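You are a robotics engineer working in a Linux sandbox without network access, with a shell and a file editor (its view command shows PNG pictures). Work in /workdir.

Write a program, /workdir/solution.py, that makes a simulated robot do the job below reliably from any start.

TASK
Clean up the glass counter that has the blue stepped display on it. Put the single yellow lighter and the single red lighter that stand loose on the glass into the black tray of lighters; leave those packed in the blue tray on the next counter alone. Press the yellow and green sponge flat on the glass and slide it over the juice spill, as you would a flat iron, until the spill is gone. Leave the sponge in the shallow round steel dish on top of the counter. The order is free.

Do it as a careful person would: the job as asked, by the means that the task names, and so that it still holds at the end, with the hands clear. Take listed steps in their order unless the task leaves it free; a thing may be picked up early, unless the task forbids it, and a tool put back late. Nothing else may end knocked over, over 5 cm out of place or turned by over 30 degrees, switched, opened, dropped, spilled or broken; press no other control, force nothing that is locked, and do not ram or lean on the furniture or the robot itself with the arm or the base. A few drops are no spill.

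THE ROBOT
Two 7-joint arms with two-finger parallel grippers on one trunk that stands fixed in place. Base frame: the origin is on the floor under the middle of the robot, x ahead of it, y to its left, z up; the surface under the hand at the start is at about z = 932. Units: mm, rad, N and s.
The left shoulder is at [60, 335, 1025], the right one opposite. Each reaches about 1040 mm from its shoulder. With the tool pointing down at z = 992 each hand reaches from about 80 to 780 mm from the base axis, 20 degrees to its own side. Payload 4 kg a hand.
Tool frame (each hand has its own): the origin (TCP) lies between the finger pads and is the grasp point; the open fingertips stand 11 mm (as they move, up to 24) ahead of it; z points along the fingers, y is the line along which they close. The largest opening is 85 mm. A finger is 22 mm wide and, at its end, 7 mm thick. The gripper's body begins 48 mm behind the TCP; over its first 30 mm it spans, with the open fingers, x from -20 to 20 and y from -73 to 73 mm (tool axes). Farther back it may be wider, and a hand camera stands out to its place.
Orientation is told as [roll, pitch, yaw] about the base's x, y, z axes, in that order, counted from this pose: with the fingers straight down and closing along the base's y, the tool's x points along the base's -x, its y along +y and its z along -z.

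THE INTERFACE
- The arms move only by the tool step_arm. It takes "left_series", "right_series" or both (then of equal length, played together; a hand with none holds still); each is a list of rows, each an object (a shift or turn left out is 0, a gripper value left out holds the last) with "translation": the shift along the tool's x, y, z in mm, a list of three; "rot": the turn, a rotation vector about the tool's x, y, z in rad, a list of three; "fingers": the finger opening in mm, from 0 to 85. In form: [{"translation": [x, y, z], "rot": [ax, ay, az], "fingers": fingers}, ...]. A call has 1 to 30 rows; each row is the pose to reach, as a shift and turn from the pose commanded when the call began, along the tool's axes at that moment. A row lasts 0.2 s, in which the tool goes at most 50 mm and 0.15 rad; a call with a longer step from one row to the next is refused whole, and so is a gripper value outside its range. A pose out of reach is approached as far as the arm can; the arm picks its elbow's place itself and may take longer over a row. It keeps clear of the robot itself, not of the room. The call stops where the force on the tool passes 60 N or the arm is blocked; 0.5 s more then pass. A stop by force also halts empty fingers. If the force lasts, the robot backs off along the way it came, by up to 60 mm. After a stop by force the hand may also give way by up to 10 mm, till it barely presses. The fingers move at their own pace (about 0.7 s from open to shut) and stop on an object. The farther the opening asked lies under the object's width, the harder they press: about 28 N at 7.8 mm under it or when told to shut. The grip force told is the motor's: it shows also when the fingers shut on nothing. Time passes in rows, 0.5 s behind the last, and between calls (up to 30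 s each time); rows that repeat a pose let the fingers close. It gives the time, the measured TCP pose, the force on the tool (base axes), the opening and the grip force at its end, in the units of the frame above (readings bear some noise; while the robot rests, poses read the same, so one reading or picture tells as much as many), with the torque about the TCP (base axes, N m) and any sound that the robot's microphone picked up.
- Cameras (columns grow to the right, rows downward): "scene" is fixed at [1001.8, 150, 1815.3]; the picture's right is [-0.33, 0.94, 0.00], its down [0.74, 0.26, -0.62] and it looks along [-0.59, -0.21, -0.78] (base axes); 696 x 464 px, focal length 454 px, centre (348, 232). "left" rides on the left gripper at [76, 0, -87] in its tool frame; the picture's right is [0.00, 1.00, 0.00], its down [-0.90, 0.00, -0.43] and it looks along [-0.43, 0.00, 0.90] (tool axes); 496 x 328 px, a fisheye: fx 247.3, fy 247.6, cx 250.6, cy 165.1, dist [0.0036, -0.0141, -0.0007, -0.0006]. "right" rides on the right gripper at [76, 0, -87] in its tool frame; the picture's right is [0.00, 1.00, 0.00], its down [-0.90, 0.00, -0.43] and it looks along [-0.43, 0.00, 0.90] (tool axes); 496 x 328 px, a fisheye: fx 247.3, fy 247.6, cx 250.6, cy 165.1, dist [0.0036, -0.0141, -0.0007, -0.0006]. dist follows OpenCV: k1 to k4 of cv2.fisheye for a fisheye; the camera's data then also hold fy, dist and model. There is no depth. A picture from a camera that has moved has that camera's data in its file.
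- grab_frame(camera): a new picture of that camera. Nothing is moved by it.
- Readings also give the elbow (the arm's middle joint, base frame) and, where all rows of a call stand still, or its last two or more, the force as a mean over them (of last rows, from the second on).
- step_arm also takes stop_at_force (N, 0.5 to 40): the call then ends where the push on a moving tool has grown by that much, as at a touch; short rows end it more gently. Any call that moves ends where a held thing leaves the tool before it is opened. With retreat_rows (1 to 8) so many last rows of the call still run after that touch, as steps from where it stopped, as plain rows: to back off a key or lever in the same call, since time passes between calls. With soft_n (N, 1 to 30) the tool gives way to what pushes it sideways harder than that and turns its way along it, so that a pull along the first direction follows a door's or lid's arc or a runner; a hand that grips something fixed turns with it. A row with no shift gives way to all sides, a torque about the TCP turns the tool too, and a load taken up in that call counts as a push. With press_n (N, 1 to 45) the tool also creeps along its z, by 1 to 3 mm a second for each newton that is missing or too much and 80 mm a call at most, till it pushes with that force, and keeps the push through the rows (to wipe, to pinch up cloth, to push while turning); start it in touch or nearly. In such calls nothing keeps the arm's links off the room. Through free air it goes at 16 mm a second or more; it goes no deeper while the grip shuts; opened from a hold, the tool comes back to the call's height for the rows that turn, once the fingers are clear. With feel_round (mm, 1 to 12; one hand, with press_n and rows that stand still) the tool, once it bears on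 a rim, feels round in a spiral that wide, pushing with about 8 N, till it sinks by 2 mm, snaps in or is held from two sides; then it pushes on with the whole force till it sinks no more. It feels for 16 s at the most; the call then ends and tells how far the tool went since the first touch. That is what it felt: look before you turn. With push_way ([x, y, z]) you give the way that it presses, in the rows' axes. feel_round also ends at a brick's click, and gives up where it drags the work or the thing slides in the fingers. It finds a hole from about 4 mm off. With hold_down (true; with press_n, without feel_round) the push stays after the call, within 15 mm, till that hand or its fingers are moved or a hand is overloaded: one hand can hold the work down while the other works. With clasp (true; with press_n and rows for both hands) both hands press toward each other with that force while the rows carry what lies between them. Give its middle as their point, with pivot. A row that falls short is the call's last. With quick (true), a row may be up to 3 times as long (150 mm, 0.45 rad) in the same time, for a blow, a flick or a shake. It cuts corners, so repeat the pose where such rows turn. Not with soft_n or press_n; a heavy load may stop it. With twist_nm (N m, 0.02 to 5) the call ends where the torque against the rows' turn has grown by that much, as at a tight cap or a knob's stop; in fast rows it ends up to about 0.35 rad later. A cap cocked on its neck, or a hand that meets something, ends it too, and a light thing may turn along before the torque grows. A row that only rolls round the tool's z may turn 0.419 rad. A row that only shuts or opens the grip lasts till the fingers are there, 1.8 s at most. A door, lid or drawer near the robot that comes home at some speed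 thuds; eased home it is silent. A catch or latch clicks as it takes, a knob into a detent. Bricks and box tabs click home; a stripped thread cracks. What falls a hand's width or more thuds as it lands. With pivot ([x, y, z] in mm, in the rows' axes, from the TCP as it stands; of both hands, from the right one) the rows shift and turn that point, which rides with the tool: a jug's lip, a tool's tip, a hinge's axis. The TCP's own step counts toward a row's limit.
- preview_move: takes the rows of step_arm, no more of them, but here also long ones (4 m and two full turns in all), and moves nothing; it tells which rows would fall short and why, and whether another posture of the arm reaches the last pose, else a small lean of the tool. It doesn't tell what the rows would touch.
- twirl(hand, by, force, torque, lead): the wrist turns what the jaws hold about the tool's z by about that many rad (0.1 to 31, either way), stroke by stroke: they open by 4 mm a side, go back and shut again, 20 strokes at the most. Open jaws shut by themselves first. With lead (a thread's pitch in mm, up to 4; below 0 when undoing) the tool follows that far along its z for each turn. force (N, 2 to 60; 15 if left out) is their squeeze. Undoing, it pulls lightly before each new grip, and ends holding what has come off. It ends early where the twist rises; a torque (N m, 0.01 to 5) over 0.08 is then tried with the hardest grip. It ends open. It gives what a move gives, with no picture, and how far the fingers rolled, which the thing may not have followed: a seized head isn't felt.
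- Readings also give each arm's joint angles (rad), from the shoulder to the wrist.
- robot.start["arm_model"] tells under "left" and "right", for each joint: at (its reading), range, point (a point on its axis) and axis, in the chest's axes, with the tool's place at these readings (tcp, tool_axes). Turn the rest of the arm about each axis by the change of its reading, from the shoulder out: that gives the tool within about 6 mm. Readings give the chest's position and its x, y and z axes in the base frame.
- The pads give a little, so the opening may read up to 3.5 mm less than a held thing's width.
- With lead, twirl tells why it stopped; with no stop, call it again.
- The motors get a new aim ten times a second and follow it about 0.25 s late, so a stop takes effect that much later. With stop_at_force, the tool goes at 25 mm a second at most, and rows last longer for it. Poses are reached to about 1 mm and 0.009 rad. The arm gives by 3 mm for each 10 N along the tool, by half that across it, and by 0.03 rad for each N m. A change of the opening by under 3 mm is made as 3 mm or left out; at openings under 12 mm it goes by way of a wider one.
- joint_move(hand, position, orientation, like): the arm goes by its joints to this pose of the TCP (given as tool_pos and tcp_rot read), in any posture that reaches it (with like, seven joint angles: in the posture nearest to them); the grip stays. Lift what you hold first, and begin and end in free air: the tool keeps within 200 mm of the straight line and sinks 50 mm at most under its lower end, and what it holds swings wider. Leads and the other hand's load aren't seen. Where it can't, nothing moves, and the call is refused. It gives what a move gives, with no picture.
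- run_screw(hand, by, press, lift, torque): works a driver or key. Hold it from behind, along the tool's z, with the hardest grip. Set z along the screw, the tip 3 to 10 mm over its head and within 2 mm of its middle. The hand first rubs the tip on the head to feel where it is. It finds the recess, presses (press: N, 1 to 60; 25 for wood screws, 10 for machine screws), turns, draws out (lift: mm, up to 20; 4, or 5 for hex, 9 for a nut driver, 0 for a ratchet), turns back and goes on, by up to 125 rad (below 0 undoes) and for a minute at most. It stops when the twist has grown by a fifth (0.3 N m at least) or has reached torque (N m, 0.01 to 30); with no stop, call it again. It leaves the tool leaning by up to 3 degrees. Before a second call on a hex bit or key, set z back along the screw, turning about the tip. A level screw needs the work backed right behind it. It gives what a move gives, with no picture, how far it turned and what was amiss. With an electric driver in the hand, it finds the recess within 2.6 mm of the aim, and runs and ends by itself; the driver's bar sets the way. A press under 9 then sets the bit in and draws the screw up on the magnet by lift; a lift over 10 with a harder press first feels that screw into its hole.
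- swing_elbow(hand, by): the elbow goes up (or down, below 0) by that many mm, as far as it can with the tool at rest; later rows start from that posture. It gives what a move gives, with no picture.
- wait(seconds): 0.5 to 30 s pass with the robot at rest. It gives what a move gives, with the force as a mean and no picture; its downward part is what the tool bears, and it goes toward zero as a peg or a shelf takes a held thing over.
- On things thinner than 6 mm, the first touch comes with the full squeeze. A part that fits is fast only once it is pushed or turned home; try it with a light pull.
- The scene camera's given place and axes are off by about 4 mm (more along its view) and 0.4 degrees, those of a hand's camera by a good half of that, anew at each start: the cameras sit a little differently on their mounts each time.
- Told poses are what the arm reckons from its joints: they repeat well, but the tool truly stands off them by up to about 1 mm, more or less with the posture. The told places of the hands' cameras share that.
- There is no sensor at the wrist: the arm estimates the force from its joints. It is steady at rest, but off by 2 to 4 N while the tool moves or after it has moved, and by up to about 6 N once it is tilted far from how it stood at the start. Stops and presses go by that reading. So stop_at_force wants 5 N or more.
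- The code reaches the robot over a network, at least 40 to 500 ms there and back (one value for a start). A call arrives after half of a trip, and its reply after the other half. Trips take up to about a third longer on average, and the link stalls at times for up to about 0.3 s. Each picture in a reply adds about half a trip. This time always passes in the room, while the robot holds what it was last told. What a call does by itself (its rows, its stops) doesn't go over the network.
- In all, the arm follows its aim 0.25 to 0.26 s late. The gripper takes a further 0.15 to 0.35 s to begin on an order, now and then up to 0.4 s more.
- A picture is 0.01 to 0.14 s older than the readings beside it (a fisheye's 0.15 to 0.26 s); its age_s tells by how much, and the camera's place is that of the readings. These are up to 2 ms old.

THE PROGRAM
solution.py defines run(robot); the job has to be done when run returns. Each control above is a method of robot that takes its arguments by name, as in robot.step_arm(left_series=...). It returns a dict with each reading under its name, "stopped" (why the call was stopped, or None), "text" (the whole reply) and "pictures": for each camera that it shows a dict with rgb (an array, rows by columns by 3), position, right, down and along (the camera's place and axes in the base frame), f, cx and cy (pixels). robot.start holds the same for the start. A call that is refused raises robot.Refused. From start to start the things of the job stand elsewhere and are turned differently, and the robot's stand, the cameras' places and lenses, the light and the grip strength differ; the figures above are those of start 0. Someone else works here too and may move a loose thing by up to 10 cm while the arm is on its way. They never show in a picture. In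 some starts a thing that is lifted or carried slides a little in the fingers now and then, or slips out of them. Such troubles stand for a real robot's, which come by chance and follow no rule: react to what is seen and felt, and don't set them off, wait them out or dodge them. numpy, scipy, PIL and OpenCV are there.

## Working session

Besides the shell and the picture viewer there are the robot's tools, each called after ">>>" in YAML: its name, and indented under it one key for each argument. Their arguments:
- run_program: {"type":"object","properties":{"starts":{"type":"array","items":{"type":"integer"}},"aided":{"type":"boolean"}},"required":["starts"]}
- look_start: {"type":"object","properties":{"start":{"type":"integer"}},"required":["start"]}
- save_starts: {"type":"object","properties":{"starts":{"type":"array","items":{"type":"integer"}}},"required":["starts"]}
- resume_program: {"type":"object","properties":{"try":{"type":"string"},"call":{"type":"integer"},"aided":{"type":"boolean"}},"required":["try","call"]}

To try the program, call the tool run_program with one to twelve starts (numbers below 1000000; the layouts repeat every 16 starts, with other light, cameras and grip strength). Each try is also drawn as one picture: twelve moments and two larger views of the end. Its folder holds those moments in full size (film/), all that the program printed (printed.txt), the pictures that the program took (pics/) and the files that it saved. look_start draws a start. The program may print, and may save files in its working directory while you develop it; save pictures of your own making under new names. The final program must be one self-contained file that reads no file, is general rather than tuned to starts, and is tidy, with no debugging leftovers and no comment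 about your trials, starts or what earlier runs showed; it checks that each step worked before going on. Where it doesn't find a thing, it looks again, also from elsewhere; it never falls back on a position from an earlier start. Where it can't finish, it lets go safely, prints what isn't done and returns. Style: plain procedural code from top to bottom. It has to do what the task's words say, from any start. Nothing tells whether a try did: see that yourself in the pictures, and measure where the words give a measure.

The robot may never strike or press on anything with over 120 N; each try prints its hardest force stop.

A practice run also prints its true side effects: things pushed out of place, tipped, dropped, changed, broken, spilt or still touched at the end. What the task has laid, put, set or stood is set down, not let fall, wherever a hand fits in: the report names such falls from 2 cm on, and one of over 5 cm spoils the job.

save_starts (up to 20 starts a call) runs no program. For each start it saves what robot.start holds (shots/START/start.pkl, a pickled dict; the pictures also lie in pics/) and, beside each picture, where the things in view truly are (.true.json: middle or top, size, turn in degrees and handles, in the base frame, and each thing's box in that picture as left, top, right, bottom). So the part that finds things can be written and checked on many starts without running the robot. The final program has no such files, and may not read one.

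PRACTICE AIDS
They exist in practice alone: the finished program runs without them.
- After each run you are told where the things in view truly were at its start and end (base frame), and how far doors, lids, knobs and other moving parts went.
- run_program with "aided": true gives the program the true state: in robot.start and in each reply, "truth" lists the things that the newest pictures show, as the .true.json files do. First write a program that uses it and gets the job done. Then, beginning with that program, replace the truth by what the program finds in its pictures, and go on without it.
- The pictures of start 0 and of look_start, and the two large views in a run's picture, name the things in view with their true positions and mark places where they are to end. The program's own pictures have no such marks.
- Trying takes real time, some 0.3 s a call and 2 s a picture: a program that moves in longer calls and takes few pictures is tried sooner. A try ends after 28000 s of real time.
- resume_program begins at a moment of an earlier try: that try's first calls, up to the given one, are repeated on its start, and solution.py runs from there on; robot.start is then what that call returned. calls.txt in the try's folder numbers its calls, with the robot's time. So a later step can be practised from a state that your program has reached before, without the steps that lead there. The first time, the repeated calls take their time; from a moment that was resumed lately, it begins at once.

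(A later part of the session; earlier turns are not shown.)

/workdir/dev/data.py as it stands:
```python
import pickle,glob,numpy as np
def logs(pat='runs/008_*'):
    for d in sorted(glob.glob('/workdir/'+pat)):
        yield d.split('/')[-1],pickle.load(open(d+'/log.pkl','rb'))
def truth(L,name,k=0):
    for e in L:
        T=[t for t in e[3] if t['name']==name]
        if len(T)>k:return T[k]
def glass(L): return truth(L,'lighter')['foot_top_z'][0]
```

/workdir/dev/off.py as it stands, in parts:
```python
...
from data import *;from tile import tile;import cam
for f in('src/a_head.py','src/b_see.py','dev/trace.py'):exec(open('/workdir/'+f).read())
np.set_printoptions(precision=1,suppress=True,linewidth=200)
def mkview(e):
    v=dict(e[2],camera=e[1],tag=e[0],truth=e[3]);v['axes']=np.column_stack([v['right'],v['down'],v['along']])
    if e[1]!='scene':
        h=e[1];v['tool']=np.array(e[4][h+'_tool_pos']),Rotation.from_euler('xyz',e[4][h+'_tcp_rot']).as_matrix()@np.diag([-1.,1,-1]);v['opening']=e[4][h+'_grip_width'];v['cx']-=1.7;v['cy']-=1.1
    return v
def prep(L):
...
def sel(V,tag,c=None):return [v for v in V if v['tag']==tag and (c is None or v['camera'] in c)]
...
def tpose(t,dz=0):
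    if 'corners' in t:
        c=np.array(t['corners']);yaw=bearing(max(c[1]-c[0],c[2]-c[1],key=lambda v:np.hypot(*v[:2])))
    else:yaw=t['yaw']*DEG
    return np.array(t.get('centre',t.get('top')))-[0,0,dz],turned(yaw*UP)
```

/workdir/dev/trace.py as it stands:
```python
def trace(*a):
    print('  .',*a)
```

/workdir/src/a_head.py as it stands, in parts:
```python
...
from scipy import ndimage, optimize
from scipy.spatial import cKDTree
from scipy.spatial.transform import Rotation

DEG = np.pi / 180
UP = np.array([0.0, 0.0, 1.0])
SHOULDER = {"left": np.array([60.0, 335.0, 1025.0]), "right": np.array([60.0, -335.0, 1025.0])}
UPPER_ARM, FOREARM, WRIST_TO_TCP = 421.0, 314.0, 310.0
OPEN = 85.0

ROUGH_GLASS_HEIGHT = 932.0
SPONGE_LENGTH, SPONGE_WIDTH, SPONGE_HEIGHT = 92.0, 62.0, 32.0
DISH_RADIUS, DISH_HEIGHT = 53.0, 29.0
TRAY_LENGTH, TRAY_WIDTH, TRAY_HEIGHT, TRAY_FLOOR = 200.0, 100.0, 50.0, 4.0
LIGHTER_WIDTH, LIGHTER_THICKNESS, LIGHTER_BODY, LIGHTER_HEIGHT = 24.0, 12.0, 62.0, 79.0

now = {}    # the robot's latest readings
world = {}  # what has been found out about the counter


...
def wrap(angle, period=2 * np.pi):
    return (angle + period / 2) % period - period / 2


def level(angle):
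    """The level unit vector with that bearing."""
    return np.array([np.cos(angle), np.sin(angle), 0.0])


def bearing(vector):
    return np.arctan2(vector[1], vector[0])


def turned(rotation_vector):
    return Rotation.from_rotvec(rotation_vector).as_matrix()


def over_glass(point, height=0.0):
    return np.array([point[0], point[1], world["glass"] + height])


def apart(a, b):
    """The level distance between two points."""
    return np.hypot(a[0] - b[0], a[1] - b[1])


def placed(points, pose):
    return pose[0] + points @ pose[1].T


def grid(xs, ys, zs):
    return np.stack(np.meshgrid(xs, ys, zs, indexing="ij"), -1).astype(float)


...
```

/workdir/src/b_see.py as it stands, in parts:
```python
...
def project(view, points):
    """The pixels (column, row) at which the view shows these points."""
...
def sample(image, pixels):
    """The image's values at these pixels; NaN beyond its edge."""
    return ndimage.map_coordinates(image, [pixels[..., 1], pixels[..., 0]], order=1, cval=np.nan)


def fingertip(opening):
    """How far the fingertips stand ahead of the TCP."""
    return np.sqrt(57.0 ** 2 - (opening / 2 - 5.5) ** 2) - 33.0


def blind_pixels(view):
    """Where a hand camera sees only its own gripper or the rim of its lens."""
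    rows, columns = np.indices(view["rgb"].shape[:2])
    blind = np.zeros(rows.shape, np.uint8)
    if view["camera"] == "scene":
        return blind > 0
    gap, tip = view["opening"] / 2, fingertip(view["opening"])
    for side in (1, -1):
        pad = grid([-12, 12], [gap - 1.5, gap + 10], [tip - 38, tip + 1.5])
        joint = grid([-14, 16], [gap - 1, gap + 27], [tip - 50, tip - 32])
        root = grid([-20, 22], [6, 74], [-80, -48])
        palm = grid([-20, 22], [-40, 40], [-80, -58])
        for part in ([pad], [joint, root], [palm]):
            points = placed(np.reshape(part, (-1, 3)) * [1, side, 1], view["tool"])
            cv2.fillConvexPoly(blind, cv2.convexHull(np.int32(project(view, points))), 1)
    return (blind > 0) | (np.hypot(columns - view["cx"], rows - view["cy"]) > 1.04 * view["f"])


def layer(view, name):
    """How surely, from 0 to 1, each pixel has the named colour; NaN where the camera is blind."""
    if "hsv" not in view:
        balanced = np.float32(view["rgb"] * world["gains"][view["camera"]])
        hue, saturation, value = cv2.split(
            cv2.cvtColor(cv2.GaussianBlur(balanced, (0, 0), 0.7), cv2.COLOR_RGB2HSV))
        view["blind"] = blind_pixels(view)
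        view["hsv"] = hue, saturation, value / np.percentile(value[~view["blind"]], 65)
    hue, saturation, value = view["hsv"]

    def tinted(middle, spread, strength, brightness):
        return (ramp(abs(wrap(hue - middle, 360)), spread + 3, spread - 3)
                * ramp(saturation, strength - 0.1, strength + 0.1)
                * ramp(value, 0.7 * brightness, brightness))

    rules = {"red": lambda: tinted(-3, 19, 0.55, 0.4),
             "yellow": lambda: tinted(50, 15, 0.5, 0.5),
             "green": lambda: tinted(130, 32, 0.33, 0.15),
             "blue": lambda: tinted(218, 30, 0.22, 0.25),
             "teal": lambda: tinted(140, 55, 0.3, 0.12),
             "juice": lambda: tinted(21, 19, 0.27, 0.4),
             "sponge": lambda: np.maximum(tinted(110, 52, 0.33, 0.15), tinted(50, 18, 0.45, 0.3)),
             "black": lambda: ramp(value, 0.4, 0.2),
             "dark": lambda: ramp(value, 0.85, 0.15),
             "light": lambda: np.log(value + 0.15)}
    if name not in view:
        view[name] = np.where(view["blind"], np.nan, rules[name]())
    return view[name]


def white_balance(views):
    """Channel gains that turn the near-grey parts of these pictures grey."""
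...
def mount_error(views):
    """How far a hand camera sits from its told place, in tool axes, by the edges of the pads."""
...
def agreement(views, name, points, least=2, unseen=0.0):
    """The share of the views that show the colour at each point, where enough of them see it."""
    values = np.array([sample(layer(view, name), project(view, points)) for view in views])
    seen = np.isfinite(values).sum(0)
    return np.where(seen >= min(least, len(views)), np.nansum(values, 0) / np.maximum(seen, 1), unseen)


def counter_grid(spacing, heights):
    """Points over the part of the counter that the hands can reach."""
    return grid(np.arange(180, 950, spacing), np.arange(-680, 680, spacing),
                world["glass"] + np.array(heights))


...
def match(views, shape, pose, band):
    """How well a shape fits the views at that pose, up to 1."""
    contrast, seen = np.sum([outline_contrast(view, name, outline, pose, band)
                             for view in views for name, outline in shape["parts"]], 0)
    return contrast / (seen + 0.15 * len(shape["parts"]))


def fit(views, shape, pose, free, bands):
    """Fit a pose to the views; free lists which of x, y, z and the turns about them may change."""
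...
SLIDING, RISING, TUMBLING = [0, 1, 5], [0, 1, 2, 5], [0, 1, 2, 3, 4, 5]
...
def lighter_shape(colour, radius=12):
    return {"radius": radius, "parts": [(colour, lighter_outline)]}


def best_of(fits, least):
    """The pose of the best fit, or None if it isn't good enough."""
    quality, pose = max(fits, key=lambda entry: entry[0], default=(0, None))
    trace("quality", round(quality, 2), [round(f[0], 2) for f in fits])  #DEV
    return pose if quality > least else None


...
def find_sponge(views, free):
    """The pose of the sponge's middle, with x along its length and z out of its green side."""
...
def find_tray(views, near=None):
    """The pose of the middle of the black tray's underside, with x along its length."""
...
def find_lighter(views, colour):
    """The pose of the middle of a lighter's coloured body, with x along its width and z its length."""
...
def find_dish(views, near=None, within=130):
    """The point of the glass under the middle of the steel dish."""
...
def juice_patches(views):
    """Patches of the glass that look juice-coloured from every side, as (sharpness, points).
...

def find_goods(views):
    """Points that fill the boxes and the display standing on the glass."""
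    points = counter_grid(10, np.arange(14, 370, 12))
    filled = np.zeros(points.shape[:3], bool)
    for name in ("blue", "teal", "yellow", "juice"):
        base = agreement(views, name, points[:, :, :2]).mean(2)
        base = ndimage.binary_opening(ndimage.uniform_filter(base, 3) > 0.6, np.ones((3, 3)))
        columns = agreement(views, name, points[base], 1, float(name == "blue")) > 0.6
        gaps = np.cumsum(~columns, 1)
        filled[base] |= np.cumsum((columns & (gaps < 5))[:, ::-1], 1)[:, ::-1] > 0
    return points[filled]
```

View /workdir/dev/t.png

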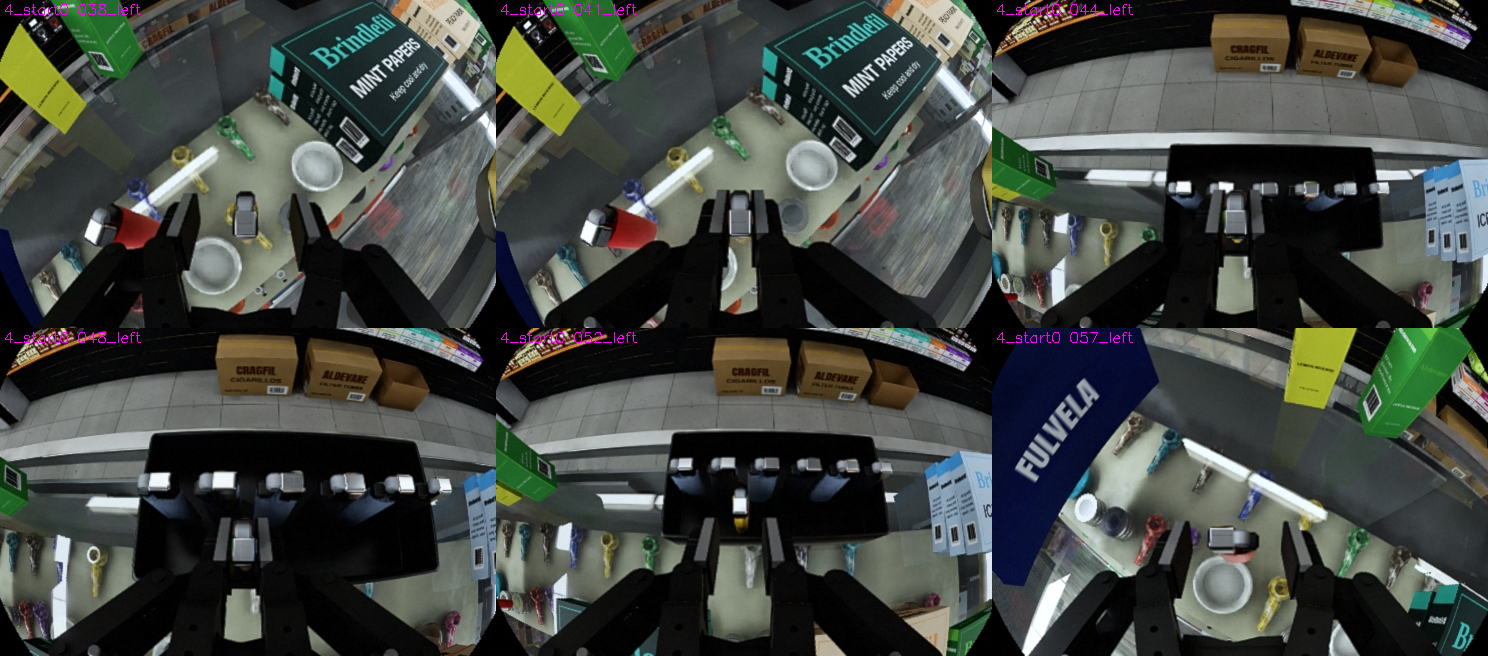

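```bash
cd /workdir && df -h . | tail -1 && cat > src/c_move.py <<'E'
# ---------------------------------------------------------------- room for the arm

def leaning(heading, lean):
    """Tool axes whose fingers lean from straight down toward a bearing, with the camera ahead."""
    z = level(heading) * np.sin(lean) - UP * np.cos(lean)
    x = level(heading) * np.cos(lean) + UP * np.sin(lean)
    return np.column_stack([x, np.cross(z, x), z])


def lifted(pose, by):
    return pose[0] + by * UP, pose[1]


def backed(pose, by):
    return pose[0] - by * pose[1][:, 2], pose[1]


def wrist_and_forearm(hand, pose):
    """The wrist's place and the forearm's direction at a tool pose, with the elbow up."""
    wrist = backed(pose, WRIST_TO_TCP)[0]
    out = wrist - SHOULDER[hand]
    span = np.linalg.norm(out)
    droop = np.arccos(np.clip((FOREARM ** 2 + span ** 2 - UPPER_ARM ** 2) / (2 * FOREARM * span), -1, 1))
    slope = np.arcsin(out[2] / span) - droop
    return wrist, level(bearing(out)) * np.cos(slope) + UP * np.sin(slope)


def reach_to_spare(hand, pose):
    """About how far a tool pose lies within the limits of elbow and wrist."""
    wrist, forearm = wrist_and_forearm(hand, pose)
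    span = np.linalg.norm(wrist - SHOULDER[hand])
    bend = np.arccos(np.clip(forearm @ pose[1][:, 2], -1, 1))
    return min(UPPER_ARM + FOREARM - 17 - span, span - 260, (WRIST_BEND - bend) * WRIST_TO_TCP)


def hand_blocks(opening):
    """The half of the hand on its +y side, as blocks (low corner, high corner) in tool axes."""
    gap, tip = opening / 2, fingertip(opening)
    return [[(-11, gap, tip - 38), (11, gap + 8, tip)],          # pad
            [(-11, gap, tip - 40), (11, gap + 14, tip - 18)],    # back of the finger
            [(-20, gap, -80), (20, gap + 14, tip - 39)],         # inner knuckle
            [(-14, gap, -80), (14, gap + 32, tip - 44)],         # outer knuckle
            [(-20, 0, -80), (20, 73, -48)],                      # palm
            [(-62, 0, -120), (0, 35, -80)],                      # plug
            [(0, 0, -220), (100, 48, -75)],                      # camera
            [(-48, 0, -360), (48, 48, -78)]]                     # wrist


def clearance(blocks, pose, points):
    """How far the points keep from these blocks and their mirror images; below 0 if one is inside."""
    local = (points - pose[0]) @ pose[1]
    local[:, 1] = abs(local[:, 1])
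    low, high = np.transpose(blocks, (1, 0, 2))
    outside = np.maximum(low - local[:, None], local[:, None] - high)
    gaps = np.linalg.norm(np.maximum(outside, 0), axis=-1) + np.minimum(outside.max(-1), 0)
    return gaps.min(initial=100.0)


def room(hand, pose, opening, points, load=()):
    """How far hand, load and forearm keep from the points at a tool pose."""
    wrist, forearm = wrist_and_forearm(hand, pose)
    along = np.clip((points - wrist) @ forearm, -FOREARM, 0)
    arm = np.linalg.norm(points - wrist - along[:, None] * forearm, axis=1).min(initial=200.0) - 50
    return min(arm, clearance(hand_blocks(opening) + list(load), pose, points))


def tray_points():
    """Points along the top of the tray's walls and all over the row of lighters in it."""
    x, y = TRAY_LENGTH / 2 - TRAY_WALL, TRAY_WIDTH / 2 - TRAY_WALL
    parts = [grid(np.linspace(-x, x, 49), [-y - TRAY_WALL, -y, y, y + TRAY_WALL], [TRAY_HEIGHT]),
             grid([-x - TRAY_WALL, -x, x, x + TRAY_WALL], np.linspace(-y, y, 23), [TRAY_HEIGHT]),
             grid(np.linspace(-91, 91, 47), [-6, 6], TRAY_FLOOR + np.linspace(39, LIGHTER_HEIGHT, 6))]
    return np.vstack([part.reshape(-1, 3) for part in parts])


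def obstacles(but=None):
    """Points on all that is known to stand on the glass, but for the named thing and those held."""
    lighter = grid([-12, -4, 4, 12], [-6, 6], np.linspace(0, LIGHTER_HEIGHT, 9) - LIGHTER_BODY / 2)
    forms = {"tray": tray_points(), "yellow": lighter.reshape(-1, 3), "red": lighter.reshape(-1, 3)}
    return np.vstack([world["goods"]] + [
        placed(form, world[name]) for name, form in forms.items()
        if world[name] is not None and name != but and name not in held.values()])


# ---------------------------------------------------------------- moving

def tool_pose(hand):
    axes = Rotation.from_euler("xyz", now[hand + "_tcp_rot"]).as_matrix() @ np.diag([-1.0, 1.0, -1.0])
    return np.array(now[hand + "_tool_pos"], float), axes


def heading_and_swing(hand, pose, twist=0.0):
    """Split tool axes into a heading, counted as the last joint can turn, and a swing from upright."""
    axis = np.cross(-UP, pose[1][:, 2])
    swing = axis / (np.linalg.norm(axis) + 1e-12) * np.arctan2(np.linalg.norm(axis), -pose[1][2, 2])
    middle = bearing(pose[0] - SHOULDER[hand]) + twist
    return middle + wrap(bearing(turned(-swing) @ pose[1][:, 0]) - middle), swing


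def between(hand, start, goal, step):
    """Poses that lead straight from one pose to another, at most a step apart."""
    twist = now[hand + "_joint angles"][6] * (0.5 if hand == "right" else -0.5)
    heading, swing = heading_and_swing(hand, start, twist)
    end_heading, end_swing = heading_and_swing(hand, goal)
    turn = end_heading - heading
    if abs(wrap(turn)) < 0.2:
        turn = wrap(turn)
    count = 1 + int(max(np.linalg.norm(goal[0] - start[0]) / step,
                        (abs(turn) + np.linalg.norm(end_swing - swing)) / 0.13))
    return [(start[0] + (goal[0] - start[0]) * share,
             turned(swing + (end_swing - swing) * share) @ leaning(heading + turn * share, 0))
            for share in np.arange(1, count + 1) / count]


def follow(robot, hand, poses, **options):
    """Lead the tool through poses; False if it was stopped or fell short on the way."""
    for first in range(0, len(poses), 29):
        position, axes = tool_pose(hand)
        stretch = poses[first:first + 29]
        rows = [{"translation": ((point - position) @ axes).tolist(),
                 "rot": Rotation.from_matrix(axes.T @ turn).as_rotvec().tolist()} for point, turn in stretch]
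        now.update(robot.step_arm(**{hand + "_series": rows + rows[-1:]}, **options))
        position, axes = tool_pose(hand)
        trace_move(hand, stretch[-1], options)  #DEV
        if (now["stopped"] or np.linalg.norm(position - stretch[-1][0]) > 9
                or Rotation.from_matrix(axes.T @ stretch[-1][1]).magnitude() > 0.02):
            return False
    return True


def move(robot, hand, goal, step=25, **options):
    """Go straight to a pose."""
    return follow(robot, hand, between(hand, tool_pose(hand), goal, step), **options)


def travel(robot, hand, goal):
    """Go to a pose by rising as far as the things on the counter ask for, crossing and sinking."""
    start, points = tool_pose(hand), obstacles()
    load = [LOAD_BLOCKS[held[hand]]] if held[hand] else []
    ways = []
    for height in range(100, 460, 30):
        ends = [lifted(pose, max(0, world["glass"] + height - pose[0][2])) for pose in (start, goal)]
        free = min(room(hand, pose, now[hand + "_grip_width"], points, load)
                   for pose in between(hand, *ends, 25))
        ways.append((min(free, 15) - 0.02 * height, [start, *ends, goal]))
        if free > 15:
            break
    corners = max(ways, key=lambda way: way[0])[1]
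    step = 25 if held[hand] else 40
    return follow(robot, hand, [pose for leg in zip(corners, corners[1:]) for pose in between(hand, *leg, step)])


def set_fingers(robot, hand, opening):
    if abs(now[hand + "_grip_width"] - opening) > 2:
        now.update(robot.step_arm(**{hand + "_series": [{"fingers": float(opening)}] * 3}))
        trace_move(hand, tool_pose(hand), {"fingers": opening})  #DEV


def still_holds(hand):
    """Whether the hand feels what it has taken between its fingers."""
    if now[hand + "_grasp_force"] < 3 or now[hand + "_grip_width"] < 6:
        held[hand] = None
    return held[hand] is not None


def picture(robot, camera):
    """A new picture with all that is needed to tell where its pixels lie."""
    view = dict(robot.grab_frame(camera=camera)["pictures"][camera], camera=camera)
    view["axes"] = np.column_stack([view["right"], view["down"], view["along"]])
    view["position"] = np.array(view["position"], float)
    if camera != "scene":
        view.update(tool=tool_pose(camera), opening=now[camera + "_grip_width"], load=held[camera],
                    cx=view["cx"] + LENS_SHIFT[0], cy=view["cy"] + LENS_SHIFT[1])
        view["position"] += view["tool"][1] @ world["mounts"][camera]
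    trace_view(view)  #DEV
    return view


def look_from(robot, hand, poses):
    """Pictures of a hand's camera from each of these tool poses."""
    views = []
    for pose in poses:
        travel(robot, hand, pose)
        if held[hand] and not still_holds(hand):
            break
        views.append(picture(robot, hand))
    return views


def look_round(robot, hand, point, turns=(30, -30)):
    """Close pictures of a point of the glass from several sides where the hand has room."""
    points, ahead = obstacles(), bearing(point - SHOULDER[hand])
    poses = {turn: (over_glass(point, 125) - 120 * level(ahead + turn * DEG),
                    leaning(ahead + turn * DEG, 40 * DEG)) for turn in range(-120, 121, 10)}
    free = [turn for turn, pose in poses.items()
            if reach_to_spare(hand, pose) > 0 and room(hand, pose, OPEN, points) > 25]
    chosen = []
    for wanted in turns:
        if free:
            chosen.append(min(free, key=lambda turn: abs(turn - wanted)))
            free = [turn for turn in free if abs(turn - chosen[-1]) >= 50]
    return look_from(robot, hand, [poses[turn] for turn in chosen])


def park(robot, hand):
    travel(robot, hand, (SHOULDER[hand] * [1, 1.35, 1] + [180, 0, 195], leaning(0, 10 * DEG)))


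E
cat > src/d_job.py <<'E'
# ---------------------------------------------------------------- looking over the counter

def sweep(robot, hand, shift=0.0):
    """Pictures of a hand's part of the counter from high above it."""
    set_fingers(robot, hand, OPEN)
    views = look_from(robot, hand, [(np.array([x, y - shift, z + shift]), leaning(heading * DEG, lean * DEG))
                                    for x, y, z, heading, lean in LOOKOUTS[hand]])
    park(robot, hand)
    return views


def find_spill(views):
    """The points of the glass that the juice covers."""
    return best_of([patch for patch in juice_patches(views) if len(patch[1]) > 500], 0.62)


def survey(robot, shift):
    """Look over the whole counter with all cameras and note where things are."""
    views = {hand: sweep(robot, hand, shift) for hand in ("right", "left")}
    views["scene"] = [picture(robot, "scene")]
    for camera, pictures in views.items():
        world["gains"][camera] = white_balance(pictures)
        if camera != "scene":
            error = mount_error(pictures)
            world["mounts"][camera] += error
            for view in pictures:
                view["position"] += view["tool"][1] @ error
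    close = views["right"] + views["left"]
    world["sponge"] = find_sponge(views["right"], RISING)
    if world["sponge"] is not None:
        world["glass"] = world["sponge"][0][2] - SPONGE_HEIGHT / 2 + 1
    world["goods"] = find_goods(close)
    world["spill"] = find_spill(close)
    world["dish"] = find_dish(views["right"])
    world["tray"] = find_tray(views["left"] + views["scene"])
    for colour in LIGHTERS:
        world[colour] = find_lighter(views["left"], colour)
    trace_world()  #DEV


# ---------------------------------------------------------------- the lighters

def holding_pose(foot, heading, lean):
    """The tool pose that holds an upright lighter just under its head."""
    axes = leaning(heading, lean)
    return foot + GRIP_HEIGHT * UP - GRIP_DEPTH * axes[:, 2], axes


def best_slot(colour, lean, side):
    """The roomiest place in the tray for a lighter held so, as (room, tool pose).

    side is the lighter's turn in the hand: 0 with the pads on its broad faces.
    """
    tray, points = world["tray"], obstacles(colour)
    near = points[apart(points.T, tray[0]) < 125]
    body = [[(-LIGHTER_WIDTH / 2, 0, 0), (LIGHTER_WIDTH / 2, LIGHTER_THICKNESS / 2, LIGHTER_HEIGHT)]]
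    opening = (LIGHTER_WIDTH if side else LIGHTER_THICKNESS) + LETTING_GO
    feet = placed(grid(np.arange(-80, 81, 10), [-30, -27, -25, 25, 27, 30], [TRAY_FLOOR]), tray)
    slots = []
    for heading in bearing(tray[1][:, 0]) + np.arange(0, 360, 10) * DEG:
        for foot in feet.reshape(-1, 3):
            pose = holding_pose(foot, heading, lean)
            spare = min(reach_to_spare("left", pose), reach_to_spare("left", lifted(pose, OVER_TRAY)))
            if spare > 0:
                loose = clearance(body, (foot, turned((heading + side) * UP)), near)
                free = clearance(hand_blocks(opening), pose, near)
                slots.append((min(loose, free, 6) + 0.1 * (loose + free) + 0.01 * min(spare, 40), pose))
    best = -np.inf, None
    for score, pose in sorted(slots, key=lambda slot: -slot[0]):
        if score < best[0]:
            break
        score -= 0.15 * max(0, 22 - room("left", pose, opening, world["goods"]))
        best = max(best, (score, pose), key=lambda slot: slot[0])
    return best


def best_hold(colour, lean, side):
    """The roomiest way to take a standing lighter so, as (room, heading)."""
    lighter, points = world[colour], obstacles(colour)
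    holds = [(-np.inf, None)]
    for about, skew in itertools.product((0, 180), (0, -12, 12, -24, 24) if side == 0 else (0,)):
        heading = bearing(lighter[1][:, 0]) - side + (about + skew) * DEG
        pose = holding_pose(over_glass(lighter[0]), heading, lean)
        way = pose, backed(pose, STAND_OFF), lifted(pose, 100)
        if min(reach_to_spare("left", stop) for stop in way) > 0:
            free = min(room("left", stop, TAKING, points) for stop in way)
            holds.append((min(free, 20) - abs(skew) / 4, heading))
    return max(holds, key=lambda hold: hold[0])


def plan_hold(colour):
    """The (heading, lean, side) with most room both where the lighter stands and in the tray."""
    plans = [(0, None)]
    for side, lean in itertools.product((0, np.pi / 2), np.array([45, 35, 52, 22]) * DEG):
        here, heading = best_hold(colour, lean, side)
        if here > 0:
            plans.append((min(here / 2, best_slot(colour, lean, side)[0]), (heading, lean, side)))
            if plans[-1][0] > 4.5:
                break
    trace("plans", [(round(s, 1), p and np.round(np.array(p) / DEG)) for s, p in plans[1:]])  #DEV
    return max(plans, key=lambda plan: plan[0])[1]


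def take_standing(robot, colour, views, heading, lean):
    """Take up a standing lighter; False if it isn't there any more or doesn't stay in the hand."""
    set_fingers(robot, "left", TAKING)
    pose = holding_pose(over_glass(world[colour][0]), heading, lean)
    if not travel(robot, "left", backed(pose, STAND_OFF)):
        return False
    last = picture(robot, "left")
    _, lighter = fit(views + [last], lighter_shape(colour), world[colour], [0, 1], [2.5])
    trace("last look", match([last], lighter_shape(colour), lighter, 4), lighter[0] - world[colour][0])  #DEV
    if match([last], lighter_shape(colour), lighter, 4) < 0.25:
        return False
    pose = holding_pose(over_glass(lighter[0]), heading, lean)
    return grasp(robot, "left", colour, pose, 0)


def grasp(robot, hand, name, pose, opening):
    """Go in to a pose, shut the fingers on the thing there and lift it a little."""
    outside = tool_pose(hand)
    if move(robot, hand, pose, 5, stop_at_force=10):
        before = now[hand + "_grip_width"]
        set_fingers(robot, hand, opening)
        held[hand], world["taken at"][hand] = name, pose
        if still_holds(hand):
            move(robot, hand, lifted(pose, 20), 5)
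        if still_holds(hand):
            return True
        set_fingers(robot, hand, min(before, OPEN))
    move(robot, hand, outside)
    return False


def set_down(robot, hand, pose, opening):
    """Lower what the hand holds until it stands and let go; False if it meets something too early."""
    above = tool_pose(hand)
    if not move(robot, hand, lifted(pose, 16), 5, stop_at_force=9) and tool_pose(hand)[0][2] > pose[0][2] + 30:
        move(robot, hand, above)
        return False
    if not now["stopped"]:
        move(robot, hand, lifted(pose, -10), 1, stop_at_force=6)
    trace("set down at", tool_pose(hand)[0] - pose[0])  #DEV
    let_go(robot, hand, opening)
    return True


def let_go(robot, hand, opening):
    set_fingers(robot, hand, opening)
    held[hand] = None
    move(robot, hand, backed(tool_pose(hand), 55), 10)


def stand_in_tray(robot, colour, lean, side):
    """Carry the held lighter over the tray, see that the tray is still there and set it in."""
    for _ in range(4):
        free, pose = best_slot(colour, lean, side)
        trace("slot", free)  #DEV
        if free < 0:
            return False
        views = look_from(robot, "left", [lifted(pose, OVER_TRAY)])
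        if not views:
            return False
        before, tray = world["tray"], find_tray(views, world["tray"])
        if tray is None:
            return False
        world["tray"] = tray
        trace_world("tray")  #DEV
        turn = turned(wrap(bearing(tray[1][:, 0]) - bearing(before[1][:, 0]), np.pi) * UP)
        slot = tray[0] + turn @ (pose[0] - before[0]), turn @ pose[1]
        if apart(slot[0], pose[0]) > 10:
            continue
        if (move(robot, "left", lifted(slot, OVER_TRAY))
                and set_down(robot, "left", slot, now["left_grip_width"] + LETTING_GO)):
            middle = backed(slot, -GRIP_DEPTH)[0] + (LIGHTER_BODY / 2 - GRIP_HEIGHT) * UP
            world[colour] = middle, turned((bearing(slot[1][:, 0]) + side) * UP)
            return True
        if not still_holds("left"):
            return False
    return False


def shows_in_tray(views, colour):
    """The middle of what shows of a lighter inside the tray, or None."""
    x, y = TRAY_LENGTH / 2 - TRAY_WALL, TRAY_WIDTH / 2 - TRAY_WALL
    points = placed(grid(np.arange(-x, x, 3), np.arange(-y, y, 3), np.arange(8, 64, 3)), world["tray"])
    points = points[agreement(views, colour, points) > 0.75]
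    trace("in tray", colour, len(points))  #DEV
    return points.mean(0) if len(points) > 25 else None


def put_lighter_away(robot, colour):
    """Bring one lighter into the tray; True once it is seen there."""
    place = None if world[colour] is None else world[colour][0]
    for attempt in range(ATTEMPTS):
        set_fingers(robot, "left", OPEN)
        if place is None or world["tray"] is None:
            views = sweep(robot, "left", 10 * attempt)
            world["tray"] = find_tray(views) or world["tray"]
            world[colour] = find_lighter(views, colour)
            place = None if world[colour] is None else world[colour][0]
            continue
        views = look_round(robot, "left", place)
        if shows_in_tray(views, colour) is not None:
            return True
        world[colour] = find_lighter(views, colour)
        trace_world(colour)  #DEV
        if world[colour] is None:
            place = None
            continue
        moved, place = apart(place, world[colour][0]), world[colour][0]
        if moved > 60:
            continue
        if world[colour][1][2, 2] < 0.5:
            return False
        plan = plan_hold(colour)
        if plan is None or not take_standing(robot, colour, views, *plan[:2]):
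            continue
        if not stand_in_tray(robot, colour, *plan[1:]):
            put_back(robot, "left")
        place = backed(tool_pose("left"), -60)[0]
    return False


def put_back(robot, hand):
    """Set what the hand still holds down where it was taken from."""
    if still_holds(hand) and travel(robot, hand, lifted(world["taken at"][hand], 40)):
        set_down(robot, hand, world["taken at"][hand], TAKING if hand == "left" else OPEN)


# ---------------------------------------------------------------- the sponge

def take_sponge(robot):
    """Find the sponge and take it from above by its long sides."""
    set_fingers(robot, "right", OPEN)
    for attempt in range(ATTEMPTS):
        if world["sponge"] is None:
            world["sponge"] = find_sponge(sweep(robot, "right", 10 * attempt), TUMBLING)
            continue
        middle, axes = world["sponge"]
        ahead = bearing(middle - SHOULDER["right"])
        upright = leaning(ahead + wrap(bearing(axes[:, 0]) - ahead, np.pi), 0)
        views = look_from(robot, "right", [(middle + 85 * UP, upright)])
        world["sponge"] = find_sponge(views, SLIDING)
        trace_world("sponge")  #DEV
        if world["sponge"] is None or apart(world["sponge"][0], middle) > 12:
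            continue
        middle, axes = world["sponge"]
        turn = wrap(bearing(axes[:, 0]) - bearing(upright[:, 0]), np.pi)
        pose = middle + SPONGE_GRIP * UP, turned(turn * UP) @ upright
        if move(robot, "right", lifted(pose, 25)) and grasp(robot, "right", "sponge", pose, SQUEEZED):
            return True
    return False


def look_past_sponge(robot, point):
    """Pictures of a point from both sides of the held sponge, which stays over the counter."""
    sides = sorted((-130, 130), key=lambda side: abs(point[1] + side - tool_pose("right")[0][1]))
    views = look_from(robot, "right", [(over_glass(point, 130) + [20, side, 0], leaning(0, 0)) for side in sides])
    return sorted(views, key=lambda view: view["position"][1]) if len(views) == 2 else []


def wiping_way(wet):
    """Points that lead the sponge round the wet points and inward, then to and fro both ways."""
    angles = np.linspace(0, 4 * np.pi, 49)
    spiral = np.column_stack([np.cos(angles), np.sin(angles)]) * np.minimum(1, 1.6 - angles / 10)[:, None]
    zigzag = np.column_stack([np.repeat(np.linspace(-1, 1, 5), 2), np.resize([-1, 1, 1, -1], 10)])
    corners = np.vstack([spiral, 0.9 * zigzag, -0.9 * zigzag[:, ::-1], [0, 0]])
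    corners = (wet.min(0) + wet.max(0))[:2] / 2 + corners * (np.ptp(wet, axis=0)[:2] / 2 - [10, 0])
    run = np.r_[0, np.cumsum(np.linalg.norm(np.diff(corners, axis=0), axis=1))]
    way = np.column_stack([np.interp(np.arange(0, run[-1], WIPING_STEP), run, axis) for axis in corners.T])
    if world["dish"] is not None:
        away = way - world["dish"][:2]
        away = np.sign(away) * np.maximum(abs(away) - [SPONGE_LENGTH / 2, SPONGE_WIDTH / 2], 0.1)
        way += away * np.maximum((DISH_RADIUS + 4) / np.linalg.norm(away, axis=1) - 1, 0)[:, None]
    return way


def wipe_over(robot, wet):
    """Press the sponge flat on the glass and slide it over the wet points."""
    way = wiping_way(wet)
    start = over_glass(way[0], SPONGE_HEIGHT / 2 + SPONGE_GRIP + 9), leaning(0, 0)
    if not (travel(robot, "right", lifted(start, 25)) and move(robot, "right", start, 8)):
        return False
    way = np.vstack([[way[0]] * 5, way])
    for stretch in np.array_split(way, len(way) // 30 + 1):
        position, axes = tool_pose("right")
        rows = [{"translation": (np.append(point - position[:2], 0) @ axes).tolist()} for point in stretch]
        now.update(robot.step_arm(right_series=rows, press_n=WIPING_FORCE))
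        trace_move("right", (over_glass(stretch[-1], 30), start[1]), {"press": 1})  #DEV
        if now["stopped"] or not still_holds("right"):
            break
    finished = not now["stopped"]
    move(robot, "right", lifted(tool_pose("right"), 50), 10)
    return finished and still_holds("right")


def tint(views, points):
    """How orange the glass looks at these points in each view."""
    return np.array([ndimage.gaussian_filter(sample(layer(view, "warmth"), project(view, points)), 2)
                     for view in views])


def wipe_spill(robot):
    """Wipe until no juice shows and a further round takes no more tint off the glass."""
    wet, middle = world["spill"], world["spill"].mean(0)
    around = middle + grid(np.arange(-80, 81, 2), np.arange(-80, 81, 2), [0])[:, :, 0]
    before = None
    for _ in range(5):
        views = look_past_sponge(robot, middle) if wipe_over(robot, wet) else []
        if not views:
            return False
        rest = [points for _, points in juice_patches(views) if apart(points.mean(0), middle) < 85]
        wet = np.vstack([world["spill"]] + rest)
        after = tint(views, around)
        if before is not None:
            faded = np.count_nonzero((before - after).min(0) > 0.02)
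            trace("faded", faded, np.nanmax((before - after).min(0)), "rest", [len(p) for p in rest])  #DEV
            if faded < 30 and len(wet) < 1.1 * len(world["spill"]):
                return True
        before = after
    return False


def lay_in_dish(robot):
    """Lay the held sponge in the dish, one end first as it is longer than the dish's floor."""
    dish = None
    if world["dish"] is not None:
        views = look_past_sponge(robot, world["dish"])
        dish = find_dish(views, world["dish"]) if views else None
    if dish is None:
        return False
    world["dish"] = dish
    trace_world("dish")  #DEV
    pose = backed((over_glass(dish, 27) + [4, 0, 0], leaning(0, 12 * DEG)), 18)
    if not (travel(robot, "right", lifted(pose, 45)) and move(robot, "right", pose, 4, stop_at_force=15)):
        return False
    let_go(robot, "right", 70)
    set_fingers(robot, "right", OPEN)
    views = look_from(robot, "right", [(over_glass(dish, 130) + [-60, side, 0], leaning(0, 20 * DEG))
                                       for side in (60, -60)])
    world["sponge"] = find_sponge(views, TUMBLING)
    trace_world("sponge")  #DEV
    trace("dish after", find_dish(views, dish))  #DEV
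    return world["sponge"] is not None and apart(world["sponge"][0], dish) < 18


def run(robot):
    now.update(robot.start)
    held.update(left=None, right=None)
    world.update({"glass": ROUGH_GLASS_HEIGHT, "goods": np.empty((0, 3)), "gains": {}, "taken at": {},
                  "mounts": {hand: np.zeros(3) for hand in SHOULDER}},
                 **dict.fromkeys(("sponge", "dish", "spill", "tray") + LIGHTERS))
    for hand in SHOULDER:
        position, axes = tool_pose(hand)
        for x in (position[0], min(position[0], 260)):
            move(robot, hand, (np.array([x, position[1], max(position[2], 1220)]), axes), 40)
        park(robot, hand)
    survey(robot, 0)
    for colour in LIGHTERS:
        print(colour, put_lighter_away(robot, colour))
    park(robot, "left")
    print("sponge", take_sponge(robot))
    if still_holds("right"):
        print("wiped", wipe_spill(robot))
    if still_holds("right"):
        print("in dish", lay_in_dish(robot))
    put_back(robot, "right")
    park(robot, "right")
E
python3 - <<'E'
s=open('/workdir/src/a_head.py').read()
s=s.replace("from scipy.spatial import cKDTree\n","")
s=s.replace("""OPEN = 85.0
""","""WRIST_BEND = 1.95
OPEN = 85.0
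LENS_SHIFT = -1.7, -1.1  # from the told centre of a hand camera's picture to its true one, in pixels

# Tool poses from which the hands look over the counter: x, y, z, heading and lean in degrees.
LOOKOUTS = {"right": [(300, y, 1170, 0, 22) for y in (140, -60, -260, -460)],
            "left": [(270, 380, 1200, 0, 35), (400, 240, 1200, 0, 50), (380, 90, 1200, -10, 45),
                     (520, -40, 1180, -15, 48), (520, 150, 1180, 0, 48)]}
""")
s=s.replace("TRAY_LENGTH, TRAY_WIDTH, TRAY_HEIGHT, TRAY_FLOOR = 200.0, 100.0, 50.0, 4.0","TRAY_LENGTH, TRAY_WIDTH, TRAY_HEIGHT, TRAY_FLOOR, TRAY_WALL = 200.0, 100.0, 50.0, 4.0, 5.0")
s=s.replace("""
now = {}    # the robot's latest readings
""","""LIGHTERS = "yellow", "red"

GRIP_HEIGHT, GRIP_DEPTH = 56.0, 12.0  # a lighter is held this far over its foot and ahead of the TCP
TAKING, LETTING_GO = 46.0, 10.0       # the opening to take a lighter, and how much wider to let it go
STAND_OFF, OVER_TRAY = 70.0, 95.0     # from how far off the last look is taken at a lighter and the tray
SPONGE_GRIP, SQUEEZED = 14.0, 28.0    # the TCP's height over the sponge's middle; the opening that holds it
WIPING_FORCE, WIPING_STEP = 7.0, 12.0
ATTEMPTS = 8

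# The space that a held thing takes up on the tool's +y side: low corner, high corner.
LOAD_BLOCKS = {"sponge": [(-50, 0, 0), (50, 35, 44)], **dict.fromkeys(LIGHTERS, [(-45, 0, -10), (20, 12, 56)])}

now = {}    # the robot's latest readings
held = {}   # the name of what each hand holds
""")
open('/workdir/src/a_head.py','w').write(s+"\n")
s=open('/workdir/src/b_see.py').read()
s=s.replace("""        for part in ([pad], [joint, root], [palm]):
""","""        parts = [[pad], [joint, root], [palm]]
        if view["load"] == "sponge":
            parts.append([grid(*np.transpose(LOAD_BLOCKS["sponge"]))])
        elif view["load"]:
            parts.append([pad, pad * [1, 0, 1]])
        for part in parts:
""")
s=s.replace('''"""Where a hand camera sees only its own gripper or the rim of its lens."""''','''"""Where a hand camera sees only its own gripper, what that holds, or the rim of its lens."""''')
s=s.replace('''             "teal": lambda: tinted(140, 55, 0.3, 0.12),
''','''             "lime": lambda: tinted(90, 45, 0.45, 0.6),
             "teal": lambda: ndimage.grey_closing(tinted(176, 26, 0.22, 0.15), 9),
             "peach": lambda: ndimage.grey_closing(tinted(29, 14, 0.13, 1.1), 9),
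''')
s=s.replace('''             "light": lambda: np.log(value + 0.15)}''','''             "light": lambda: np.log(value + 0.15),
             "warmth": lambda: saturation * value / (value + 0.3) * np.cos((hue - 25) * DEG)}''')
i=s.index("def find_goods")
s=s[:i]+'''def find_goods(views):
    """Points on the outside of the display and of the boxes that stand on the glass."""
    heights = np.arange(16, 370, 12)
    points = counter_grid(10, heights)
    tops = np.zeros(points.shape[:2])
    for name, lowest, highest in (("blue", 60, 364), ("lime", 100, 148), ("teal", 40, 52), ("peach", 40, 52)):
        base = agreement(views, name, points[:, :, heights <= lowest]).mean(2)
        base = ndimage.binary_opening(base > 0.68, np.ones((3, 3)))
        columns = agreement(views, name, points[base][:, heights <= highest], 1, 1.0)
        tops[base] = np.maximum(tops[base], heights[np.argmax(np.cumsum(columns - 0.55, 1), 1)])
    filled = heights <= tops[..., None]
    return points[filled & ~ndimage.binary_erosion(filled, border_value=1)]


'''
open('/workdir/src/b_see.py','w').write(s)
E
cat > dev/trace_run.py <<'E'


import pickle, time
np.set_printoptions(precision=1, suppress=True, linewidth=220)
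LOG, TRUE = [], {}
def trace(*a):
    print("  .", now.get("t"), *[round(float(x), 2) if isinstance(x, float) else x for x in a])
def true_pose(t):
    if "corners" in t:
        c = np.array(t["corners"]); return np.array(t["centre"]), bearing(max(c[1] - c[0], c[2] - c[1], key=lambda v: np.hypot(*v[:2]))) / DEG
    return np.array(t.get("centre", t.get("top"))), t.get("yaw", 0)
def note_truth(things):
    L = [t for t in things or [] if t["name"] == "lighter"]
    new = {k: t for t in things or [] for k, n in (("sponge", "sponge"), ("dish", "used ashtray"), ("tray", "black lighter tray")) if t["name"] == n}
    if len(L) == 2: new.update(yellow=L[0], red=L[1])
    elif len(L) == 1 and "red" in TRUE:
        new[held["left"] if held["left"] and np.linalg.norm(L[0]["centre"] - tool_pose("left")[0]) < 50 else min(LIGHTERS, key=lambda c: apart(TRUE[c]["centre"], L[0]["centre"]))] = L[0]
    for k, t in new.items():
        hand = [h for h in held if held[h] == k]
        if hand:
            p, R = tool_pose(hand[0]); trace("TRUE in hand", k, (t["centre"] - p) @ R, "tilt", t.get("tilt"), "yaw", round(wrap(true_pose(t)[1] - bearing(R[:, 1]) / DEG - 90, 180)))
        elif k not in TRUE or np.linalg.norm(true_pose(t)[0] - true_pose(TRUE[k])[0]) > 2.5:
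            trace("TRUE", k, *true_pose(t), "tilt", t.get("tilt"), t.get("foot_top_z", t.get("top_z")))
        TRUE[k] = t
def trace_move(hand, goal, options):
    p, R = tool_pose(hand)
    trace(hand[0].upper(), goal[0], "err", p - goal[0], round(Rotation.from_matrix(R.T @ goal[1]).magnitude() * 1000), "F", now[hand + "_contact_force"], "w", now[hand + "_grip_width"], now[hand + "_grasp_force"], "q", np.array(now[hand + "_joint angles"]), options or "", (now["stopped"] or "")[:70])
def trace_view(view):
    LOG.append({k: np.copy(v) if k == "position" else v for k, v in view.items()} | {"truth": LAST[0], "t": now["t"], "mount": np.copy(world["mounts"].get(view["camera"], 0)), "glass": world["glass"]})
    trace("view", len(LOG) - 1, view["camera"]); note_truth(LAST[0])
def trace_world(*names):
    if not names: trace("glass", world["glass"], "mounts", world["mounts"], "goods", len(world["goods"]), "spill", None if world["spill"] is None else (world["spill"].mean(0), np.ptp(world["spill"], axis=0)))
    for k in names or ("sponge", "dish", "tray") + LIGHTERS:
        w = world[k]
        if w is None: trace("FOUND NO", k); continue
        if k == "dish": w = w, np.eye(3)
        e = ""
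        if k in TRUE:
            p, yaw = true_pose(TRUE[k]); e = np.r_[w[0] - p + [0, 0, {"sponge": 0, "dish": 4, "tray": 4}.get(k, 8.5)], 0 if k == "dish" else wrap(bearing(w[1][:, 0]) / DEG - yaw, 180)]
        trace("found", k, w[0], round(bearing(w[1][:, 0]) / DEG), "z", w[1][:, 2], "ERR", e)
LAST = [None]
class Spy:
    def __init__(self, robot): self.r = robot; self.n = 0
    def __getattr__(self, k): return getattr(self.r, k)
    def grab_frame(self, **kw):
        r = self.r.grab_frame(**kw); LAST[0] = r.get("truth"); return r
job = run
def run(robot):
    T = time.process_time()
    try: job(Spy(robot))
    finally:
        pickle.dump({"views": LOG, "world": world}, open("log2.pkl", "wb"))
        print("cpu", round(time.process_time() - T), "t", now.get("t"), "pictures", len(LOG))
E
cat > dev/build.py <<'E'
import sys,glob
s=''.join(open(f).read() for f in sorted(glob.glob('/workdir/src/*.py')))
if 'final' in sys.argv: s=''.join(l for l in s.splitlines(True) if not l.rstrip().endswith('#DEV'))
else:
    s+=open('/workdir/dev/trace_run.py').read()
    for f in sys.argv[1:]:s+=open(f).read()
open('/workdir/solution.py','w').write(s);compile(s,'s','exec');print(len(s.splitlines()),'lines')
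E
sed -i "s#for f in('src/a_head.py','src/b_see.py','dev/trace.py')#for f in('src/a_head.py','src/b_see.py','src/c_move.py','src/d_job.py','dev/trace.py')#; s#v=dict(e\[2\],camera=e\[1\]#v=dict(e[2],load=None,camera=e[1]#" dev/off.py
python3 dev/build.py; cd dev; sed -i '/^for w,t in/,$d' t5.py; python3 t5.py
```

```text
/dev/vda        252G  1.7G   80G   2% /
1062 lines
0.6375820636749268
```

View /workdir/dev/t.png

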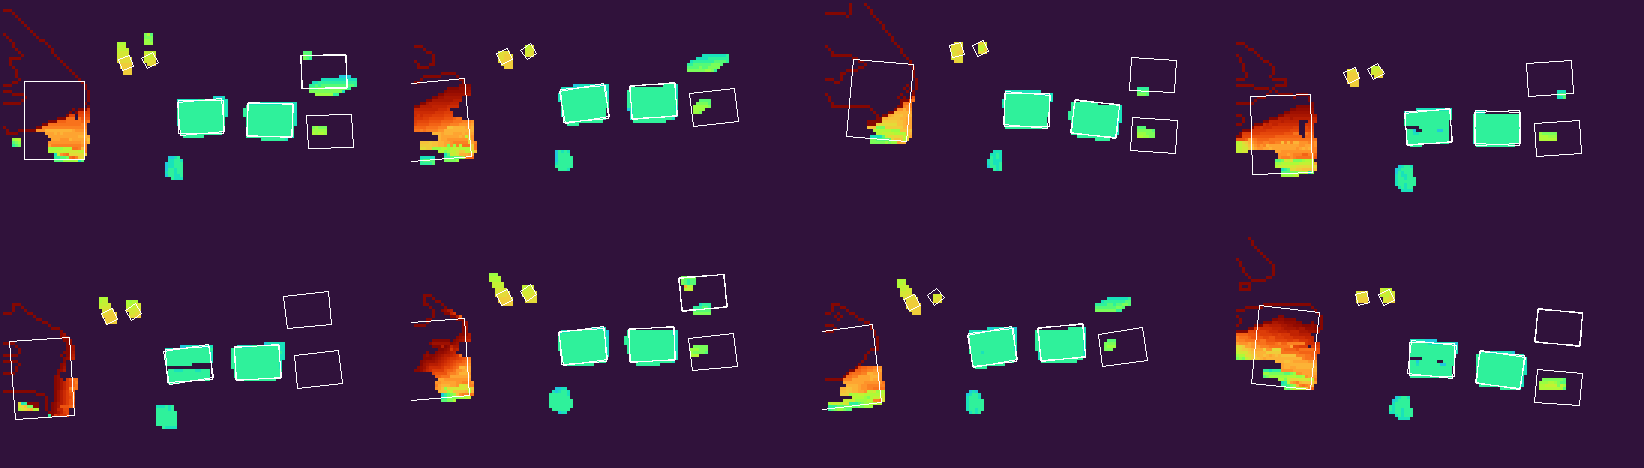

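```bash
cd /workdir && python3 - <<'E'
s=open('src/b_see.py').read()
s=s.replace('("blue", 60, 364)','("blue", 60, 352)')
open('src/b_see.py','w').write(s)
s=open('src/d_job.py').read()
s=s.replace("""    world["spill"] = find_spill(close)
""","""    world["spill"] = find_spill(close)
    if world["spill"] is not None:
        world["goods"] = world["goods"][apart(world["goods"].T, world["spill"].mean(0)) > 70]
""")
open('src/d_job.py','w').write(s)
E
cd dev; cat > t8.py <<'E'
from off import *
import off
held.update(left=None,right=None)
for n,L in logs():
    V=prep(L);S=sel(V,'survey',('left','right'));world['goods']=find_goods(S)
    world['tray']=tpose(truth(L,'black lighter tray'),4)
    for k,c in enumerate(LIGHTERS):world[c]=tpose(truth(L,'lighter',k),8.5)
    print(n,len(world['goods']),world['tray'][0],bearing(world['tray'][1][:,0])/DEG)
    for c in LIGHTERS:
        T=time.time();plan=plan_hold(c)
        if plan is None:continue
        f,slot=best_slot(c,*plan[1:]);middle = backed(slot, -GRIP_DEPTH)[0] + (LIGHTER_BODY / 2 - GRIP_HEIGHT) * UP
        print('   ',c,round(bearing(world[c][1][:,0])/DEG),round(f,1),(middle-world['tray'][0])@world['tray'][1],round(bearing(slot[1][:,0])/DEG),round(reach_to_spare('left',slot)),round(time.time()-T,1))
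        world[c]=middle,turned((bearing(slot[1][:, 0]) + plan[2]) * UP)
E
python3 t8.py
```

```text
008_start17 7993 [ 756. -111.  928.] 66.0
  . plans [(np.float64(6.4), array([-28.,  45.,   0.]))]
    yellow -40 6.4 [70. 27. 35.] -24 122 1.3
  . plans [(np.float64(1.8), array([-36.,  45.,   0.])), (7.0, array([96., 35.,  0.]))]
    red -60 7.2 [30. 27. 35.] -24 65 1.6
008_start18 5711 [790. 190. 925.] -172.0
  . plans [(np.float64(-0.2), array([-23.,  45.,   0.])), (np.float64(-0.0), array([-23.,  35.,   0.])), (np.float64(0.2), array([-23.,  52.,   0.])), (np.float64(-1.2), array([-23.,  22.,   0.])), (np.float64(-2.0), array([55., 45., 90.])), (np.float64(-1.5), array([55., 35., 90.])), (np.float64(-2.0), array([55., 52., 90.])), (np.float64(-1.4), array([-125.,   22.,   90.]))]
    yellow -35 0.2 [ 70. -27.  35.] -12 185 8.9
  . plans [(np.float64(-0.2), array([101.,  45.,   0.])), (np.float64(-0.0), array([101.,  35.,   0.])), (np.float64(-1.2), array([113.,  22.,   0.])), (np.float64(-2.0), array([35., 45., 90.])), (np.float64(-1.5), array([35., 35., 90.])), (np.float64(-2.5), array([35., 52., 90.])), (np.float64(-1.4), array([35., 22., 90.]))]
008_start19 7328 [ 785. -122.  942.] -109.99999999999999
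  . plans [(np.float64(6.4), array([-33.,  45.,   0.]))]
    yellow -45 6.4 [-20. -27.  35.] -20 79 1.0
  . plans [(-inf, array([91., 22.,  0.])), (np.float64(7.9), array([25., 45., 90.]))]
    red -65 7.9 [ 30. -30.  35.] -20 68 1.6
008_start21 6423 [ 695. -151.  936.] 89.00000000000001
  . plans [(np.float64(6.4), array([-26.,  45.,   0.]))]
    yellow -38 6.4 [50. 27. 35.] -1 109 1.6
  . plans [(np.float64(2.4), array([-34.,  45.,   0.])), (np.float64(6.9), array([98., 35.,  0.]))]
    red -58 6.9 [10. 27. 35.] -1 42 2.1
008_start22 6399 [706. -17. 931.] 87.0
  . plans [(np.float64(6.4), array([-24.,  45.,   0.]))]
    yellow -36 6.4 [40. 27. 35.] -3 187 2.0
  . plans [(np.float64(6.4), array([100.,  45.,   0.]))]
    red -56 6.4 [-10.  27.  35.] -3 159 2.2
008_start23 5914 [742. -90. 940.] 100.0
  . plans [(np.float64(6.4), array([-24.,  45.,   0.]))]
    yellow -36 6.4 [50. 27. 35.] 10 89 1.6
  . plans [(np.float64(6.3), array([100.,  45.,   0.]))]
    red -56 6.3 [10. 27. 35.] 10 57 1.7
008_start26 5422 [754.  39. 935.] -69.0
  . plans [(np.float64(6.4), array([-21.,  45.,   0.]))]
    yellow -33 6.4 [  0. -27.  35.] 21 88 1.9
  . plans [(np.float64(6.4), array([103.,  45.,   0.]))]
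    red -53 6.4 [-40. -27.  35.] 21 121 2.1
008_start27 7062 [ 695. -203.  936.] -145.0
  . plans [(np.float64(6.4), array([-34.,  45.,   0.]))]
    yellow -46 6.4 [  0. -27.  35.] -55 96 1.3
  . plans [(np.float64(6.4), array([90., 45.,  0.]))]
    red -66 6.4 [ 60. -27.  35.] -55 114 1.5
```

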